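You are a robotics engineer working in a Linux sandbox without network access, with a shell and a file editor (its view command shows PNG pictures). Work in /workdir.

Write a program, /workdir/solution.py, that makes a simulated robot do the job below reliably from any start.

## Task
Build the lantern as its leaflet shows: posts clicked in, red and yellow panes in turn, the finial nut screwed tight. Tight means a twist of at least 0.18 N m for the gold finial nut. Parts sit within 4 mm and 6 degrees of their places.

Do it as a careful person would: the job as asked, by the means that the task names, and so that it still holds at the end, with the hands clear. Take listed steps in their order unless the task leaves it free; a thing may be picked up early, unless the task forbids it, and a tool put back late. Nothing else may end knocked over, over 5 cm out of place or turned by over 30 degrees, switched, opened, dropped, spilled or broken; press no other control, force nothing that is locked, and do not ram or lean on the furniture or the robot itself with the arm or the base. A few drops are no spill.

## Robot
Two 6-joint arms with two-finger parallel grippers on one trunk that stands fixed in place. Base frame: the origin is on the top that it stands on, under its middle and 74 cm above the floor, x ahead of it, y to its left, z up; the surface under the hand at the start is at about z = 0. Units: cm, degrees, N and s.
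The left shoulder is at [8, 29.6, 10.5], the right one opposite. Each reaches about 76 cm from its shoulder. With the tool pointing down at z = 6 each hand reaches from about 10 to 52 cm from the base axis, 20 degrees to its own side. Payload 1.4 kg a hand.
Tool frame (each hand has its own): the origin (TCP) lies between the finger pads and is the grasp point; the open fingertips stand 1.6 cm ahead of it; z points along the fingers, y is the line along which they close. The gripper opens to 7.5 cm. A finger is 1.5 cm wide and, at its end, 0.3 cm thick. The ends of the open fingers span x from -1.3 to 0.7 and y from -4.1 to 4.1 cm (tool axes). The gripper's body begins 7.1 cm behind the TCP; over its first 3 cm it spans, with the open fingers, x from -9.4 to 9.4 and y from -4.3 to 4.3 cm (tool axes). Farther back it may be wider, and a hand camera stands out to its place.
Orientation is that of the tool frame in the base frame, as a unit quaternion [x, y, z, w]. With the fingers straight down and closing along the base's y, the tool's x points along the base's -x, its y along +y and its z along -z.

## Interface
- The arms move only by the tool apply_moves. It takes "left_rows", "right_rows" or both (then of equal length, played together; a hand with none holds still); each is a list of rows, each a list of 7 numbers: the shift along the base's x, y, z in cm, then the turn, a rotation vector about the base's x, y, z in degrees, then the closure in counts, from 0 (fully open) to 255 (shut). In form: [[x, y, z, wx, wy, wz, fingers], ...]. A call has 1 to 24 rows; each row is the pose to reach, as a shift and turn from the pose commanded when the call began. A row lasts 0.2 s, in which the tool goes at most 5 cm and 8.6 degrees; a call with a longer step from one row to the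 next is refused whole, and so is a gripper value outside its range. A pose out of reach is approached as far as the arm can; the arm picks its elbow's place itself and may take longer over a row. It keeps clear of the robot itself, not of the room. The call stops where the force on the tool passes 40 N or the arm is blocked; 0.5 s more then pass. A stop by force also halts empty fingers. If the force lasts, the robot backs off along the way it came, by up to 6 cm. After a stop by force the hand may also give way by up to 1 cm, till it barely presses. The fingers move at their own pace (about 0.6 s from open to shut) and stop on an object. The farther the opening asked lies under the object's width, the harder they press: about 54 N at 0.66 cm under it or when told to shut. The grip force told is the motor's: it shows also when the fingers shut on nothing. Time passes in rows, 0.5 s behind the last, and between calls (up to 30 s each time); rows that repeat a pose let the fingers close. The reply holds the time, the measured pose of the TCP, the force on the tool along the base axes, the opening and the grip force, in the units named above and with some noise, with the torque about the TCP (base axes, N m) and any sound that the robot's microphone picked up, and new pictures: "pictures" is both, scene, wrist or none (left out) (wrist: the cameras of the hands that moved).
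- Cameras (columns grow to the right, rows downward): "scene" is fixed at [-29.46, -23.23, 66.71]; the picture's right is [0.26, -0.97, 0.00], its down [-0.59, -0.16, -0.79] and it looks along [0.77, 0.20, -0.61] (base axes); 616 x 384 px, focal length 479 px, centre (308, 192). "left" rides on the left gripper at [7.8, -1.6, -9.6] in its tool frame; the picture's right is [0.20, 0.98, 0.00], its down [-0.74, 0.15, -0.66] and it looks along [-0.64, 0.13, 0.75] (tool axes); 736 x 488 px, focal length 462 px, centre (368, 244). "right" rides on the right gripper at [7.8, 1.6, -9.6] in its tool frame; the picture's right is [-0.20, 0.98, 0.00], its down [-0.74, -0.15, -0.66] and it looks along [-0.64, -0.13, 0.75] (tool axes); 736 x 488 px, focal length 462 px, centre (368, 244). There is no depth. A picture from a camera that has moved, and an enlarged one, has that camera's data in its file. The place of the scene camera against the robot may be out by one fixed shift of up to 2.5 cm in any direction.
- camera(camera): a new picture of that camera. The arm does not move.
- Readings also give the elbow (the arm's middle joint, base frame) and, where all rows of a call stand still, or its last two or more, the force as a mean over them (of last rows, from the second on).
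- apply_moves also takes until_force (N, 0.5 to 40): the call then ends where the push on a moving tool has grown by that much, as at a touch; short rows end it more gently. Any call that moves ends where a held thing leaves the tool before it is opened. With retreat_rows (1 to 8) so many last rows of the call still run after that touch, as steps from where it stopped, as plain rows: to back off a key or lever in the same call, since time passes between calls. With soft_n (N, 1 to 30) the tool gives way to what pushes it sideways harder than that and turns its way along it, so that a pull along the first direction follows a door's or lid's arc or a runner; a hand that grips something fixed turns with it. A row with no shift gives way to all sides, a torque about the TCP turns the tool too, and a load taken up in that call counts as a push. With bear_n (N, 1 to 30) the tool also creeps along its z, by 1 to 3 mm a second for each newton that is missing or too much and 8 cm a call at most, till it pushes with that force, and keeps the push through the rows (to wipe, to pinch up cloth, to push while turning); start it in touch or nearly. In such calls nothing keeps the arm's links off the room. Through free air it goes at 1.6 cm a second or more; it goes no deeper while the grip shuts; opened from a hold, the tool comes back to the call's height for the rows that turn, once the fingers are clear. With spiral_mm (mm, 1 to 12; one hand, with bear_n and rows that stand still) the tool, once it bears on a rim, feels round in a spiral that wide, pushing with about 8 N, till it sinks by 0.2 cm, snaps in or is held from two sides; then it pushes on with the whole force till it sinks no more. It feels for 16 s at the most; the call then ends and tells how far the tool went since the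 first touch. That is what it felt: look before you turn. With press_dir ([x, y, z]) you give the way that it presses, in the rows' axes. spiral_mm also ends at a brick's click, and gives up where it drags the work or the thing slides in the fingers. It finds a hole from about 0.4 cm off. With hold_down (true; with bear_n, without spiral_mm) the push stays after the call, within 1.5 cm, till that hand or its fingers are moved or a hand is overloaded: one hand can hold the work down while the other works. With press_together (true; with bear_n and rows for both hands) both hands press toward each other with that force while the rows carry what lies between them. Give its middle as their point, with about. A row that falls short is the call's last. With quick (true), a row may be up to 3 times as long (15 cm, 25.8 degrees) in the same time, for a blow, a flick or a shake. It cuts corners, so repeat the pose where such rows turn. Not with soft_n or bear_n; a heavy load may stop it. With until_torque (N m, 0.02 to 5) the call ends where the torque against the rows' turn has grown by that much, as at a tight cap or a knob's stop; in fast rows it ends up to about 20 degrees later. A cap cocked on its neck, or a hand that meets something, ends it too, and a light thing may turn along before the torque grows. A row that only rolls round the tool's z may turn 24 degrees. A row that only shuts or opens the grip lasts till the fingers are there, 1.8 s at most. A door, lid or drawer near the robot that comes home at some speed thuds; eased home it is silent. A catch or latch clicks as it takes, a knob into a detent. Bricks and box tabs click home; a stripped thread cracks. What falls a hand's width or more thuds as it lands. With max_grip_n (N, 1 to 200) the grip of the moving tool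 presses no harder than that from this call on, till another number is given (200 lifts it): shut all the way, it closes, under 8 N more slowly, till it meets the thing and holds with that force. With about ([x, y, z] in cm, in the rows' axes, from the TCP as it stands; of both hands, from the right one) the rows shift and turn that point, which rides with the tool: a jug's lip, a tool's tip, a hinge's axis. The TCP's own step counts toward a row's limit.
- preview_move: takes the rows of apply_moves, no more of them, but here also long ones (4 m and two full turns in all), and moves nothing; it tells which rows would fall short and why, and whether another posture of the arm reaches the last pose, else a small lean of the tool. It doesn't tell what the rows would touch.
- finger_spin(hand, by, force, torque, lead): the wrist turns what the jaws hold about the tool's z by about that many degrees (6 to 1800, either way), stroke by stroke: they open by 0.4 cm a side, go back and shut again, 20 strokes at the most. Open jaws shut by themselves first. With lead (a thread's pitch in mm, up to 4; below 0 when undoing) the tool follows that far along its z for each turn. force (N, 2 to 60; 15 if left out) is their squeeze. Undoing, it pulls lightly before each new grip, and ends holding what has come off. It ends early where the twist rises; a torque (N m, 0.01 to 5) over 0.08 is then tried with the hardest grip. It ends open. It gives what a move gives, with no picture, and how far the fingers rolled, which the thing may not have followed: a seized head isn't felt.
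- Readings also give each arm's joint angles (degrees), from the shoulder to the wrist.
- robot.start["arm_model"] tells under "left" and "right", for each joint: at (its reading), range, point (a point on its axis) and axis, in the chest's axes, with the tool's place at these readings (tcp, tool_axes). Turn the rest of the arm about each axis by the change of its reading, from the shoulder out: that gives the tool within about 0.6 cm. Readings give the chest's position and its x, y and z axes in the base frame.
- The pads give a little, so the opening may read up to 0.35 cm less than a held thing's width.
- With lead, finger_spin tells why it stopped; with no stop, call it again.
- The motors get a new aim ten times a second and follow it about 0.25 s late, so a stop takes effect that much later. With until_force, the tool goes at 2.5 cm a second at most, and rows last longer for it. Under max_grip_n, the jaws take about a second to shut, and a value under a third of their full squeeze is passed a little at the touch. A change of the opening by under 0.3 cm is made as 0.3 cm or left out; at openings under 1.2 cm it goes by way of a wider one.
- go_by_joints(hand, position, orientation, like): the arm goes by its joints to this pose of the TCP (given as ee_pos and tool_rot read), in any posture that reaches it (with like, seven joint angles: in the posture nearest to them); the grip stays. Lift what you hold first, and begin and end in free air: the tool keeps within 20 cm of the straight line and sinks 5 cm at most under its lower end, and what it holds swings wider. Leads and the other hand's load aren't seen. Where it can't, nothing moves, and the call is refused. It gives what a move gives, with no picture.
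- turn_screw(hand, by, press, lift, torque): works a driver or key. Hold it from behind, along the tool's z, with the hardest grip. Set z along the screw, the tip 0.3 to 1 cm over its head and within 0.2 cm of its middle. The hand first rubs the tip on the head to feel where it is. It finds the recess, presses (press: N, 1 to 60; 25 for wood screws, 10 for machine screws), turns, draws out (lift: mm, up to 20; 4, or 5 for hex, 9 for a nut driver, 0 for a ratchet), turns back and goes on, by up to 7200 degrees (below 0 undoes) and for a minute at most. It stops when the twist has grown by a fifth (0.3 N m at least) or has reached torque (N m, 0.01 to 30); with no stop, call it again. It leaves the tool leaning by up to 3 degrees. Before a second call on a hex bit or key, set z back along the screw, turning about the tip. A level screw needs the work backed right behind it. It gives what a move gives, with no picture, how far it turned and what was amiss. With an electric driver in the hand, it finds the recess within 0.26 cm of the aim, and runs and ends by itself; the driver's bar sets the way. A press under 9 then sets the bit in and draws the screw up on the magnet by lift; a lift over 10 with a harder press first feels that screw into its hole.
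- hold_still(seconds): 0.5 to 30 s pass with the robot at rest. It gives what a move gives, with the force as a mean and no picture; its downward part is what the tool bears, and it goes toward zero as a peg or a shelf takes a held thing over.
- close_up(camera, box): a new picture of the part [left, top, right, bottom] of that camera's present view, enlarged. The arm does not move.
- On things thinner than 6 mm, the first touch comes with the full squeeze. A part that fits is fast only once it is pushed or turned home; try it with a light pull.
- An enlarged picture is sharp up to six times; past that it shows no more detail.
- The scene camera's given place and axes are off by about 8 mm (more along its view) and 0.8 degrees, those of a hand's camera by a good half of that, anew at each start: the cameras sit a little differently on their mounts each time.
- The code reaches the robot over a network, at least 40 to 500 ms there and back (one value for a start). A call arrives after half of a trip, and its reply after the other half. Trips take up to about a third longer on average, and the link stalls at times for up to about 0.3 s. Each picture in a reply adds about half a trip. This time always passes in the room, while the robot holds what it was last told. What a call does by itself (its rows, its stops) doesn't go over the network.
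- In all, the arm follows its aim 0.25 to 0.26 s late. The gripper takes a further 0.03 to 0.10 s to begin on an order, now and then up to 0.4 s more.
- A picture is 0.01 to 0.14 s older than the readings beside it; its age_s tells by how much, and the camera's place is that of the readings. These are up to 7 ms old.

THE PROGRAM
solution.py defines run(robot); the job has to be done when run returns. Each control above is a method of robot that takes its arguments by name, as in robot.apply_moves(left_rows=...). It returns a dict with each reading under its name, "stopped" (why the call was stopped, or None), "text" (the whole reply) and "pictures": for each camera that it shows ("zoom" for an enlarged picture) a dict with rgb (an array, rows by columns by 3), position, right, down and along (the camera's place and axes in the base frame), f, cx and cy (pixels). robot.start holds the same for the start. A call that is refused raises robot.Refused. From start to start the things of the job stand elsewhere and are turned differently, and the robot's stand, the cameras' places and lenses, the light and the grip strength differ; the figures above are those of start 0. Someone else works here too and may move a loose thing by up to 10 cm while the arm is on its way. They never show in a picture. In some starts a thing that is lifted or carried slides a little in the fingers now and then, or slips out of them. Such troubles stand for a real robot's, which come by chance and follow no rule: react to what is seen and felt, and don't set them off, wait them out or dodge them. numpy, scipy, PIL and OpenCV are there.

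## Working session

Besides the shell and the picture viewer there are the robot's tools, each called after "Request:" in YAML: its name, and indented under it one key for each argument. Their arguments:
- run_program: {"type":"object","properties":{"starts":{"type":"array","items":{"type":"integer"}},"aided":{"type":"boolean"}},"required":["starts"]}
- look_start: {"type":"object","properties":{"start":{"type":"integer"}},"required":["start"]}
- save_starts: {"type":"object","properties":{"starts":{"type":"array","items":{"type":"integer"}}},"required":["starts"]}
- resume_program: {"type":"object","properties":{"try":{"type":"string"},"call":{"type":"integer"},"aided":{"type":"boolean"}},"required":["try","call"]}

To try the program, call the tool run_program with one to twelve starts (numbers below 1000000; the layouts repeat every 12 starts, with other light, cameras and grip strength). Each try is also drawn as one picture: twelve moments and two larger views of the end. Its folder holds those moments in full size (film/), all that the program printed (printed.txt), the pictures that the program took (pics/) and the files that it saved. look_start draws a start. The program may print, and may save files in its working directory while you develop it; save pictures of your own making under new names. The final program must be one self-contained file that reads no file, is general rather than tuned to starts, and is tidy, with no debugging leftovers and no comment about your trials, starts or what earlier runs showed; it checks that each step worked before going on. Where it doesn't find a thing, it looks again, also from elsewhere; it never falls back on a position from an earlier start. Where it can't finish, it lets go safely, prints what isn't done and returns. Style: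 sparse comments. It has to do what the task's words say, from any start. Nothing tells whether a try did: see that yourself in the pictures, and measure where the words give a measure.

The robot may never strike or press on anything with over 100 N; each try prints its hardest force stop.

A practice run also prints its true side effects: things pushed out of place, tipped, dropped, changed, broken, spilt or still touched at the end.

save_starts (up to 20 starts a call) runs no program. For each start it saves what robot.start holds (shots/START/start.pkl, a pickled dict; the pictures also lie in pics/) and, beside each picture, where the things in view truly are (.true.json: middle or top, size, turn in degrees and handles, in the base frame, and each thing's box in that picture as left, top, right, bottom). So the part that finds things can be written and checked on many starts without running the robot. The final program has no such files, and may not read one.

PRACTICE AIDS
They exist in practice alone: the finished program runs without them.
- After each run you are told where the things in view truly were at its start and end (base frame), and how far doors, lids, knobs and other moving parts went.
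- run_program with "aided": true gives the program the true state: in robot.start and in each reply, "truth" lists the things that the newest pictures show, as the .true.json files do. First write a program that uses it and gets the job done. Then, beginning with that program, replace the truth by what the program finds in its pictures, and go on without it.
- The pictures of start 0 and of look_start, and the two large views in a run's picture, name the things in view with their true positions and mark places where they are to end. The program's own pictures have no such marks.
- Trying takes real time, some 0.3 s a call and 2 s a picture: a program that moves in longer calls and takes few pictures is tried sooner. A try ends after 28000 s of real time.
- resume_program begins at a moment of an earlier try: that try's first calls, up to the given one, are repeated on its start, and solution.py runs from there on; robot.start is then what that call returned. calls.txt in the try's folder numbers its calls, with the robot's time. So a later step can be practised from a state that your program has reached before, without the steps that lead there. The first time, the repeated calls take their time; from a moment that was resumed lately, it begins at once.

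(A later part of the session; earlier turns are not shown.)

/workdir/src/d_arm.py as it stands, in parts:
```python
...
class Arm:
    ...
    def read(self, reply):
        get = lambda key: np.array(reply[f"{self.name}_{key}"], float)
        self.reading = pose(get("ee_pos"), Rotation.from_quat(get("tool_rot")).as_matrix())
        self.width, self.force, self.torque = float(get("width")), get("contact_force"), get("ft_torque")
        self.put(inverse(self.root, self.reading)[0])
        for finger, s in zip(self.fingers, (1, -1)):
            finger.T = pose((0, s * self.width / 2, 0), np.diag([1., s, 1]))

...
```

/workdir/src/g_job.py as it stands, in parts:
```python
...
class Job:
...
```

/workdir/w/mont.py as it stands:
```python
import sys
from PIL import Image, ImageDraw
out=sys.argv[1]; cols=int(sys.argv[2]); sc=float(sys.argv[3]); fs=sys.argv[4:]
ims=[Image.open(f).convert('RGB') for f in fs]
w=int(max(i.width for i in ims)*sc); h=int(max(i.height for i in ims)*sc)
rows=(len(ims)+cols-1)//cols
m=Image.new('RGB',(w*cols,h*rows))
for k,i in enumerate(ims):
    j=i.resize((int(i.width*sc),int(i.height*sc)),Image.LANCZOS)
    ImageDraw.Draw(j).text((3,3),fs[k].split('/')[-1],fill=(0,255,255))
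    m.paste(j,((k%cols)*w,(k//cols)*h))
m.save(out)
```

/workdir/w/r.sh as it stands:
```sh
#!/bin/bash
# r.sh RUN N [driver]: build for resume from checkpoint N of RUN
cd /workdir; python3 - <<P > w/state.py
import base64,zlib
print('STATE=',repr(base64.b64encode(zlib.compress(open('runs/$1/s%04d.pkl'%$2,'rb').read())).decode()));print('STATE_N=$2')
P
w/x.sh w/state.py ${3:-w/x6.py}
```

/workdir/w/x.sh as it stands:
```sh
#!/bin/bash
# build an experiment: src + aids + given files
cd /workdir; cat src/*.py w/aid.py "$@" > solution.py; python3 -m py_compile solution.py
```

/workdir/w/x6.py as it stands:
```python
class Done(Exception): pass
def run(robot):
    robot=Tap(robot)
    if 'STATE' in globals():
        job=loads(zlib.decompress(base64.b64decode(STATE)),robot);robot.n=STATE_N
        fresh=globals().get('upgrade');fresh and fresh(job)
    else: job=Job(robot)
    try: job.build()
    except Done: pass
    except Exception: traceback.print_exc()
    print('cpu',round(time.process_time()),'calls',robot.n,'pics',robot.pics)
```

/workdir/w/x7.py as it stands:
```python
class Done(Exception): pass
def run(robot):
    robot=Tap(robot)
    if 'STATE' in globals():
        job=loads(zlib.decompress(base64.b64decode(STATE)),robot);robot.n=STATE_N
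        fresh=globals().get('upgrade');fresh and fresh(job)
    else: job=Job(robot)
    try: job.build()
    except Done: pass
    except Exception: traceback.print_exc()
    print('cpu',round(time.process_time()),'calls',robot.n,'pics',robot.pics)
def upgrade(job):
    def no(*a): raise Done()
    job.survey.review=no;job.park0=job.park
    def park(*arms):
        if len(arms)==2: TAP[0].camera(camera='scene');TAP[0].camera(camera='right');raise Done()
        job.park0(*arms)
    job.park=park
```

```bash
cd /workdir && python3 - <<'E'
s=open('w/x6.py').read()
open('w/x7.py','w').write(s+'''
def upgrade(job):
    def park(self,*arms):
        if len(arms)==2: TAP[0].camera(camera='scene');TAP[0].camera(camera='right');raise Done()
        park0(self,*arms)
    park0=Job.park;Job.park=park
''')
E
w/r.sh 017_start16 111 w/x7.py; ls runs; sed -n 1,140p runs/017_start16/printed.txt | cut -c1-260
```

```text
002_start1
003_start4
004_start4
005_start4
006_start4
007_start2
008_start4
009_start0
009_start4
009_start7
010_start7
011_start7
012_start7
014_start4
014_start9
015_start12
015_start13
016_start16
017_start16
018_start16
mount left [  0.85 207.9 ]
mount right [  0.71 205.44]
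  sweep 861 [0.11 0.27 0.46]
  scan base 0.8 [ 23.5 -10. ] [0.96]
  sighting left 0.95 389
  sighting left 0.98 383
  sighting left 0.98 386
  sighting left 0.98 363
  sighting right 0.97 357
  sighting right 0.95 366
  sighting right 0.85 382
  sighting right 0.95 312
calib 0.76 [-0.28 -0.07]
  scan pane rack 0.38 [ 37.5 -37.5] [0.96]
  scan post rack 0.39 [34. 17.] [0.91]
  scan roof 0.72 [ 47.5 -15.5] [0.94]
  scan ring 0.71 [50. 14.] [0.89]
  scan nut 0.74 [44.   2.5] [0.91 0.9  0.9 ]
CHECKPOINT 49 t=123
RING  [ 23.5 -10.7   2.6] 2.3 right lean 45.0 45.0
  [53] fix ring: 0.97:81 all 0.97:81 palm(4.5,0.4) ring(0.2,0.0)
  [56] fix ring: 0.91:72 all 0.91:72 palm(1.1,0.2) ring(0.2,0.0)
  [60] closed right lag [0.2 0.5 0.9] F [-4.6 -3.5  0.1] tq [ 0.01 -0.04 -0.01] w 4.02 []
  watch 233 [(1.0, 3.4, array([ 0.07, -0.85, -0.52]), 0.81)]
  [65] fix base: 1.00:8/0.59:103 all 0.62:112 | 0.99:260/0.71:44 all 0.95:304 palm(2.4,0.7) palm(2.6,0.7) ring(0.9,1.3) base(0.0,0.1)
  [69] fix base: 1.00:7/0.62:108 all 0.65:116 | 0.99:252/0.82:47 all 0.96:299 palm(0.7,0.0) palm(0.7,0.1) ring(0.2,0.4) base(0.1,0.1)
  miss [0.05 0.59] ([0.1, -0.2, 0.1], [23.4, -10.5, 16.9], 163.0, 1) ([0.1, -0.1, -0.1], [23.4, -10.6, 7.2], 94.0, 0)
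  [70] lower 10.9 at [ 0.02 -0.04 10.86] right lag [-0.4 -1.4 -1.6] F [-0.8  4.3  1.5] tq [-0.1   0.03 -0.02] w 4.02 []
  [71] lower -0.1 at [0.07 0.16 0.14] right lag [ 0.  -0.1  0.8] F [-2.2  2.8  5.8] tq [-0.16  0.06 -0.09] w 4.02 []
  [75] fix base: 0.87:279 all 0.89:355 | 0.97:218 all 0.97:264 palm(2.2,0.4) palm(1.5,0.2) base(0.3,0.1)
  confirm ring [  0.99 121.59] 0.14 0.1 ([0.1, -0.1, 0.0], [23.5, -10.5, 4.8], 163.0, 0)
CHECKPOINT 75 t=165
POST  [29.5 -6.7  1.4] 12.8 left lean 15.0 15.0
  [80] fix post rack: 1.00:58 all 0.97:272 palm(3.4,0.9) post rack(0.3,0.1)
  [82] fix post rack: 1.00:61 all 0.97:339 palm(1.1,0.1) post rack(0.2,0.0)
  [86] closed left lag [-0.4  0.6  0. ] F [-2.4  1.8 -0.3] tq [ 0.02 -0.04 -0.03] w 1.25 []
  watch 78 [(1.0, 2.9, array([ 0.88,  0.09, -0.46]), 0.84)]
  [92] fix base: 0.96:267/0.96:68 all 0.97:406 | 0.97:164/0.94:44 all 0.97:257 palm(1.4,0.3) palm(3.3,0.6) post(0.6,0.2) base(0.1,0.1)
  [97] fix base: 0.95:281/0.92:59 all 0.96:439 | 0.97:160/0.93:40 all 0.97:249 palm(0.7,0.1) palm(0.8,0.1) post(0.2,0.2) base(0.4,0.0)
  miss [0.24 0.58] ([0.2, -0.2, 0.1], [29.3, -6.4, 7.2], -126.0, 0) ([0.1, -0.1, -0.0], [23.4, -10.6, 7.2], 94.0, 0)
  [101] lower 0.4 at [-0.05 -0.01  0.33] left lag [-0.1 -1.  -0.3] F [ 2.2 -2.9  1.4] tq [0.06 0.09 0.01] w 1.25 []
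  [102] lower 0.0 at [0.03 0.04 0.16] left lag [ 0.2 -0.6  1.3] F [ 3.2 -5.   5.5] tq [ 0.    0.06 -0.02] w 1.25 []
  [103] press left lag [-0.3 -0.2  4.3] F [ 1.9 -3.7  9.1] tq [0.08 0.08 0.03] w 1.25 []
  [104] press left lag [-0.3 -0.2  7.6] F [ 1.  -2.2 13.7] tq [0.13 0.11 0.03] w 1.25 []
  [105] press left lag [-1.2  0.1 10.6] F [-0.2 -0.9 18.9] tq [0.14 0.14 0.  ] w 1.25 []
  [106] press left lag [-0.4 -0.9 12.9] F [-0.7  1.3 21.6] tq [0.17 0.14 0.  ] w 1.25 ['heard: snap']
  [111] fix base: 0.96:256 all 0.96:386 | 0.96:156 all 0.97:258 palm(1.0,0.1) palm(0.4,0.2) base(0.1,0.2)
  confirm post [  0.94 112.54] 0.08 0.2 ([0.1, -0.2, 0.1], [29.4, -6.5, 5.9], -126.0, 0)
CHECKPOINT 111 t=218
POST  [23.  -3.5  1.4] 13.1 left lean 10.0 10.0
  [115] fix post rack: 0.96:72 all 0.97:286 palm(3.5,1.2) post rack(0.3,0.1)
  [118] fix post rack: 0.96:88 all 0.96:325 palm(0.3,0.1) post rack(0.1,0.0)
  [121] closed left lag [-0.7 -0.4  0.3] F [ 3.1 -1.5  0.7] tq [0.   0.04 0.  ] w 1.25 []
  [124] glance base: 0.96:189/0.90:59 all 0.95:338 palm(1.0,0.3) post(1.9,1.9) base(0.1,0.0)
  watch 34 [(1.0, 2.2, array([ 0.63,  0.63, -0.45]), 0.67)]
Setback: the right arm was stopped on its way
  sweep 1411 [0.13 0.25 1.  ]
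  review base 0.94 [0.3 0.2]
  review pane rack 0.96 [0.2 0.1]
  review post rack 0.95 [0.1 0.1]
  review roof 0.94 [0.1 0.1]
  review nut 0.91 [0.1 0.2]
  [151] glance base: 0.99:189/0.95:69 all 0.99:338 palm(1.8,0.6) post(1.8,1.8) base(0.2,0.0)
  watch 32 [(1.0, 2.3, array([ 0.51,  0.6 , -0.61]), 0.55)]
  [155] fix base: 0.98:362/0.78:65 all 0.95:523 | 0.99:221/0.87:41 all 0.97:370 palm(1.8,0.3) palm(1.7,0.4) post(1.4,0.4) base(0.3,0.1)
  [160] fix base: 0.97:380/0.72:62 all 0.92:544 | 0.98:216/0.92:36 all 0.98:361 palm(0.9,0.1) palm(0.2,0.1) post(0.8,0.7) base(0.1,0.0)
  miss [0.14 0.52] ([-0.0, -0.3, 0.0], [22.9, -3.3, 7.3], -158.0, 0) ([-0.0, -0.3, -0.1], [23.4, -10.6, 7.2], 94.0, 0)
  [164] lower 0.4 at [-0.02  0.01  0.35] left lag [0.3 0.7 0.2] F [ 1.4 -4.8  1.1] tq [ 0.04 -0.01 -0.02] w 1.25 []
  [165] lower 0.0 at [-0.01  0.03  0.15] left lag [0.2 1.  1.7] F [ 3.  -4.6  7.1] tq [0.06 0.01 0.03] w 1.25 []
  [166] press left lag [0.1 1.3 4.7] F [ 1.4 -1.9 12.3] tq [ 0.06  0.07 -0.03] w 1.25 []
  [167] press left lag [0.7 1.4 6.9] F [ 0.2 -1.9 17.3] tq [ 0.21  0.11 -0.01] w 1.25 ['heard: snap']
  [172] fix base: 0.97:357 all 0.94:531 | 0.99:213 all 0.99:366 palm(1.5,0.2) palm(0.6,0.1) base(0.3,0.0)
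  confirm post [  0.85 107.82] 0.09 0.9 ([0.0, -0.3, 0.1], [22.9, -3.4, 5.9], -159.0, 0)
CHECKPOINT 172 t=342
POST  [16.9 -7.7  1.4] 13.2 left lean 10.0 10.0
  [176] fix post rack: 0.99:85 all 0.98:230 palm(5.4,1.1) post rack(0.4,0.1)
  [178] fix post rack: 0.99:90 all 0.97:234 palm(0.6,0.2) post rack(0.3,0.1)
  [180] closed left lag [-0.5 -0.6 -0.6] F [ 2.1 -1.   0.8] tq [ 0.02  0.04 -0.02] w 1.25 []
  [183] glance base: 0.99:141/0.94:73 all 0.96:236 palm(2.8,0.4) post(1.4,1.1) base(0.2,0.0)
  watch 9 [(1.0, 2.4, array([ 0.28,  0.63, -0.73]), 0.42)]
  [187] fix base: 0.96:292/0.75:62 all 0.92:556 | 0.96:195/0.95:45 all 0.97:370 palm(2.0,0.2) palm(1.3,0.2) post(1.5,0.9) base(0.2,0.0)
  [192] fix base: 0.98:276/0.73:56 all 0.93:532 | 0.96:189/0.93:41 all 0.97:361 palm(0.7,0.1) palm(1.2,0.2) post(1.1,0.7) base(0.2,0.1)
  miss [0.24 0.97] ([0.0, -0.2, 0.1], [16.9, -7.3, 7.2], -150.0, 1) ([-0.0, -0.3, -0.1], [23.4, -10.6, 7.2], 94.0, 0)
  [195] lower 0.4 at [-0.02  0.    0.41] left lag [-0.9  1.1 -1. ] F [ 2.1 -4.1  2.6] tq [ 0.03  0.06 -0.04] w 1.25 []
  [196] lower 0.0 at [0.04 0.04 0.2 ] left lag [-0.4  1.5  0.9] F [ 1.3 -4.9  3.5] tq [ 0.04  0.04 -0.02] w 1.25 []
  [197] press left lag [-0.2  1.8  4.1] F [ 1.1 -3.1  8.9] tq [ 0.05  0.03 -0.02] w 1.25 []
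  [198] press left lag [-0.7  1.7  6.1] F [ 1.6 -2.6 15.5] tq [0.23 0.14 0.03] w 1.25 ['heard: snap']
  [203] fix base: 0.98:294 all 0.93:530 | 0.97:185 all 0.97:366 palm(1.1,0.1) palm(0.3,0.2) base(0.2,0.1)
  confirm post [  0.83 110.39] 0.08 0.6 ([0.0, -0.3, 0.1], [16.9, -7.4, 5.9], -150.0, 0)
CHECKPOINT 203 t=386
POST  [ 17.4 -14.9   1.4] 12.4 left lean 20.0 20.0
  [207] fix post rack: 0.98:79 all 0.96:248 palm(2.9,0.7) post rack(0.2,0.1)
  [210] fix post rack: 1.00:77 all 0.97:258 palm(0.8,0.2) post rack(0.4,0.1)
  [213] closed left lag [-0.7  1.7 -0.4] F [ 1.4 -1.7  1.9] tq [0.05 0.01 0.07] w 1.25 []
  [216] glance base: 1.00:47/0.94:85 all 0.96:163 palm(6.8,0.3) post(1.2,1.3) base(0.3,0.1)
  watch 1 [(0.0, 2.9, array([ 0.07,  0.4 , -0.91]), 0.28)]
  [220] fix base: 0.94:217/0.81:81 all 0.92:416 | 0.00:0/0.00:0 all 0.00:0 palm(2.3,0.1) palm(0.0,0.0) post(1.4,0.2) base(0.1,0.1)
  [224] fix base: 0.93:227/0.83:82 all 0.91:435 | 0.00:0/0.00:0 all 0.00:0 palm(0.4,0.2) palm(0.0,0.0) post(0.7,0.7) base(0.2,0.2)
  miss [0.11 0.43] ([-0.2, -0.1, 0.2], [17.6, -14.7, 7.3], -103.0, 0) ([-0.0, -0.2, -0.1], [23.4, -10.6, 7.2], 94.0, 0)
  [228] lower 0.4 at [-0.05  0.1   0.38] left lag [-1.5  1.5 -2.4] F [ 1.6 -8.   2. ] tq [0.03 0.02 0.01] w 1.25 []
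  [229] lower 0.0 at [-0.    0.08  0.31] left lag [-1.5  2.3  0.8] F [ 1.2 -1.1  4.9] tq [0.09 0.04 0.  ] w 1.25 []
  [230] press left lag [-1.1  2.7  3.9] F [ 1.3 -2.3 10.5] tq [0.19 0.08 0.02] w 1.25 []
  [231] press left lag [-1.2  3.3  7.1] F [-2.   5.  10.2] tq [0.12 0.08 0.  ] w 1.25 []
  [232] press left lag [-1.6  3.7  9.6] F [-0.1  1.2 17.8] tq [0.23 0.08 0.02] w 1.25 ['heard: snap']
  [237] fix base: 0.96:233 all 0.95:438 | 0.00:0 all 0.00:0 palm(0.7,0.3) palm(0.0,0.0) base(0.1,0.1)
  confirm post [ 0.9  69.11] 0.28 0.2 ([-0.1, -0.2, 0.3], [17.4, -14.6, 5.9], -102.0, 0)
CHECKPOINT 237 t=430
POST  [ 23.8 -18.1   1.4] 11.0 right lean 35.0 35.0
  [243] fix post rack: 1.00:40 all 0.94:183 palm(3.5,0.5) post rack(0.2,0.1)
  [245] fix post rack: 1.00:55 all 0.94:227 palm(0.8,0.1) post rack(0.4,0.0)
  [247] closed right lag [1.3 1.9 1.1] F [0.4 0.5 1.7] tq [-0.06  0.02 -0.02] w 1.25 []
  [250] glance base: 1.00:8/0.92:88 all 0.94:116 palm(2.6,0.2) post(1.7,0.7) base(0.2,0.0)
  watch 390 [(1.0, 3.9, array([ 0.42, -0.75, -0.51]), 0.62)]
  [254] fix base: 0.92:198/0.77:56 all 0.92:449 | 0.94:140/0.92:42 all 0.93:378 palm(1.0,0.2) palm(2.1,0.3) post(1.1,0.8) base(0.2,0.0)
  [259] fix base: 0.92:217/0.90:75 all 0.92:497 | 0.94:136/0.88:41 all 0.92:376 palm(0.5,0.1) palm(0.3,0.1) post(0.8,0.3) base(0.2,0.0)
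  miss [0.17 0.24] ([-0.0, -0.3, -0.0], [24.0, -17.8, 7.4], -59.0, 0) ([0.0, -0.2, -0.1], [23.4, -10.6, 7.2], 94.0, 0)
  [263] lower 0.4 at [-0.01 -0.05  0.52] right lag [0.3 1.5 0.4] F [-0.1 -0.1  2.2] tq [ 0.01  0.08 -0.01] w 1.25 []
  [264] lower 0.0 at [-0.03  0.04  0.09] right lag [-0.   1.9  1.3] F [0.9 0.3 6.3] tq [-0.15  0.08  0.  ] w 1.25 []
  [265] press right lag [1.3 3.9 3.8] F [-1.1 -2.6 14. ] tq [-0.28  0.15  0.  ] w 1.25 []
  [266] press right lag [1.4 6.4 5.9] F [-2.  -2.5 15.9] tq [-0.25  0.17 -0.02] w 1.25 []
  [267] press right lag [0.9 7.1 8.7] F [-3.7 -4.5 25.3] tq [-0.26  0.16  0.02] w 1.25 []
  [268] press right lag [0.9 7.6 9.7] F [-6.5 -8.4 30.3] tq [-0.14  0.22  0.  ] w 1.25 []
  [269] press right lag [ 1.5  8.9 10.3] F [-6.3 -9.7 28.9] tq [-0.19  0.24  0.  ] w 1.25 []
  [270] press right lag [ 2.   9.7 11.8] F [-6.6 -8.3 31. ] tq [-0.17  0.27 -0.05] w 1.25 []
  [271] press right lag [ 2.4 11.1 12.4] F [-6.2 -9.1 28.5] tq [-0.26  0.24 -0.04] w 1.25 []
  [272] press right lag [ 2.7 12.4 13.1] F [-7.4 -7.1 31.5] tq [-0.23  0.29 -0.05] w 1.13 []
  [273] press right lag [ 2.8 13.7 13.6] F [ -4.9 -10.5  32.4] tq [-0.22  0.29 -0.03] w 1.13 []
  [274] press right lag [ 3.1 14.5 14. ] F [-4.9 -8.1 30.7] tq [-0.24  0.28 -0.02] w 1.13 []
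Setback: the post did not click
  sweep 875 [0.1  0.25 0.42]
  review base 0.88 [0.3 0.7]
  review pane rack 0.92 [0.2 0.3]
  review post rack 0.93 [0.4 0.1]
  review roof 0.87 [0.  0.1]
  review nut 0.89 [0.1 0.3]
  [302] glance base: 1.00:10/0.43:80 all 0.60:118 palm(2.6,0.0) post(1.9,1.0) base(0.0,0.0)
  watch 431 [(1.0, 3.9, array([ 0.37, -0.78, -0.51]), 0.58)]
  [306] fix base: 0.92:202/0.47:75 all 0.86:479 | 0.96:103/0.22:36 all 0.87:308 palm(2.2,0.3) palm(3.8,0.3) post(10.1,4.5) base(0.4,0.2)
Setback: the post is not seen well in the fingers
  sweep 892 [0.14 0.27 0.38]
```

Request:
resume_program:
  try: "017_start16"
  call: 111
  aided: true

```text
start 16: the program ran to its end; ended at 250 s after 18 calls; force stops 0; side effects: lamp post is still touched; picture: runs/019_start16/film.png
truly, at the start (base frame, cm): lantern base middle [23.4, -10.6, 7.2], turned 94.0 degrees; red lantern pane middle [29.9, -33.0, 5.1], turned -89.0 degrees; yellow lantern pane middle [30.0, -41.6, 5.1], turned -89.0 degrees; red lantern pane middle [37.5, -41.5, 5.1], turned -89.0 degrees; yellow lantern pane middle [37.4, -32.9, 5.1], turned -89.0 degrees; red lantern pane middle [44.9, -32.8, 5.1], turned -89.0 degrees; yellow lantern pane middle [45.0, -41.4, 5.1], turned -89.0 degrees; ring light middle [49.8, 14.5, 2.2], turned -154.0 degrees; lantern roof middle [47.8, -15.4, 1.9], turned -100.0 degrees; lantern post middle [26.4, 20.6, 5.3], turned -91.0 degrees; lantern post middle [26.3, 13.6, 5.3], turned -91.0 degrees; lantern post middle [33.4, 20.4, 5.3], turned -91.0 degrees; lantern post middle [33.3, 13.4, 5.3], turned -91.0 degrees; lantern post middle [40.4, 20.3, 5.3], turned -91.0 degrees; lantern post middle [40.3, 13.3, 5.3],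 turned -91.0 degrees; gold finial nut middle [44.3, 2.8, 1.3], turned 176.0 degrees
truly, at the end (base frame, cm): lantern base middle [23.4, -10.6, 7.2], turned 94.0 degrees; red lantern pane middle [29.9, -33.0, 5.1], turned -89.0 degrees; yellow lantern pane middle [30.0, -41.6, 5.1], turned -89.0 degrees; yellow lantern pane middle [37.4, -32.9, 5.1], turned -89.0 degrees; yellow lantern pane middle [45.0, -41.4, 5.1], turned -89.0 degrees; ring light middle [23.5, -10.5, 4.8], turned 163.0 degrees; lantern roof middle [47.8, -15.4, 1.9], turned -100.0 degrees; lantern post middle [23.0, -3.2, 9.1], turned -155.0 degrees; lantern post middle [26.3, 13.6, 5.3], turned -91.0 degrees; lantern post middle [33.4, 20.4, 5.3], turned -91.0 degrees; lantern post middle [29.4, -6.5, 5.9], turned -126.0 degrees; lantern post middle [40.4, 20.3, 5.3], turned -91.0 degrees; lantern post middle [40.3, 13.3, 5.3], turned -91.0 degrees; gold finial nut middle [44.3, 2.8, 1.3], turned 176.0 degrees; post holder middle [33.3, 16.9, 1.0], turned -91.0 degrees; pane holder middle [37.4, -37.2, 1.0], turned -89.0 degrees
CHECKPOINT 111 t=219
POST  [23.  -3.5  1.4] 13.1 left lean 10.0 10.0
  [115] fix post rack: 0.98:71 all 0.97:285 palm(3.7,1.2) post rack(0.3,0.1)
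  [118] fix post rack: 0.97:86 all 0.98:321 palm(0.9,0.1) post rack(0.5,0.2)
  [122] closed left lag [0.5 0.6 0. ] F [-1.1  0.8  0.3] tq [-0.04 -0.05  0.01] w 1.25 []
  [125] glance base: 0.96:183/0.87:63 all 0.95:336 palm(0.7,0.4) post(2.0,0.9) base(0.1,0.0)
  watch 34 [(1.0, 2.2, array([ 0.63,  0.63, -0.45]), 0.67)]
  CUT right 127 q [ 17.  -4.  89.  81.  24. -70.] tcp [ 32.13 -19.15  20.86] cam [ 30.27 -30.23  25.83] elbow [6.09, -30.01, 36.79] F [-2.8 -1.4 -2.6] ['right hand out of reach, approached as far as the arm can: row 14 (row 14: the arm would meet the other arm; short by 0.7 cm and 4.0 degrees)', "right joints allow a turn about the tool's z of: [200.0, 0.0]"]
Setback: the right arm was stopped on its way
cpu 4 calls 129 pics 5
```

```bash
cd /workdir && ls runs/019_start16 runs/019_start16/pics runs/019_start16/film | head -60; sed -n 118,132p runs/017_start16/calls.txt | cut -c1-400; echo; tail -8 runs/019_start16/calls.txt | cut -c1-400
```

```text
runs/019_start16:
calls.txt
f0115_0_fix_post_rack.jpg
f0118_0_fix_post_rack.jpg
f0125_0_glance_base.jpg
film
film.png
k0115.pkl
k0118.pkl
k0125.pkl
pics
printed.txt
s0111.pkl
solution.py

runs/019_start16/film:
00_219s.png
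01_219s.png
02_231s.png
03_231s.png
04_231s.png
05_244s.png
06_244s.png
07_250s.png
08_250s.png
09_250s.png
10_250s.png
11_250s.png

runs/019_start16/pics:
139_right.json
139_right.png
143_left.json
143_left.png
147_left.json
147_left.png
154_left.json
154_left.png
158_scene.json
158_scene.png
159_right.json
159_right.png
118 232.1 s camera
119 233.5 s apply_moves
120 234.4 s apply_moves
121 235.7 s apply_moves
122 237.4 s apply_moves
123 241.1 s apply_moves
124 241.4 s camera
125 243.1 s apply_moves
126 248.5 s apply_moves
127 252.6 s apply_moves
128 256.0 s apply_moves
129 260.2 s apply_moves
130 260.5 s camera
131 266.3 s apply_moves
132 269.8 s apply_moves

122 236.5 s apply_moves
123 238.3 s apply_moves
124 242.0 s apply_moves
125 242.3 s camera
126 243.9 s apply_moves
127 249.2 s apply_moves
128 249.5 s camera
129 250.0 s camera
```

```bash
cd /workdir && python3 w/mont.py /tmp/m.png 2 1 runs/019_start16/pics/158_scene.png runs/019_start16/pics/159_right.png runs/019_start16/film/06_244s.png runs/019_start16/film/11_250s.png; grep -n "stop" runs/017_start16/printed.txt | head
```

```text
56:Setback: the right arm was stopped on its way
305:  [705] lower -0.1 at [ 0.03 -0.02  3.53] right lag [0. 0. 0.] F [-3.1 -2.6  5.6] tq [0.04 0.01 0.02] w 3.47 ['stopped in row 5 (right hand): the force on the tool passed its limit at 54 N (the readings are from after the stop); the commanded pose is now the measured one']
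354:  [847] turn 17 z 14.12 a 2 right lag [0. 0. 0.] F [0.8 0.7 1.9] tq [ 0.05 -0.06 -0.01] w 2.65 ['stopped in row 18 (right hand): the torque grew by the amount asked; the commanded pose is now the measured one']
```

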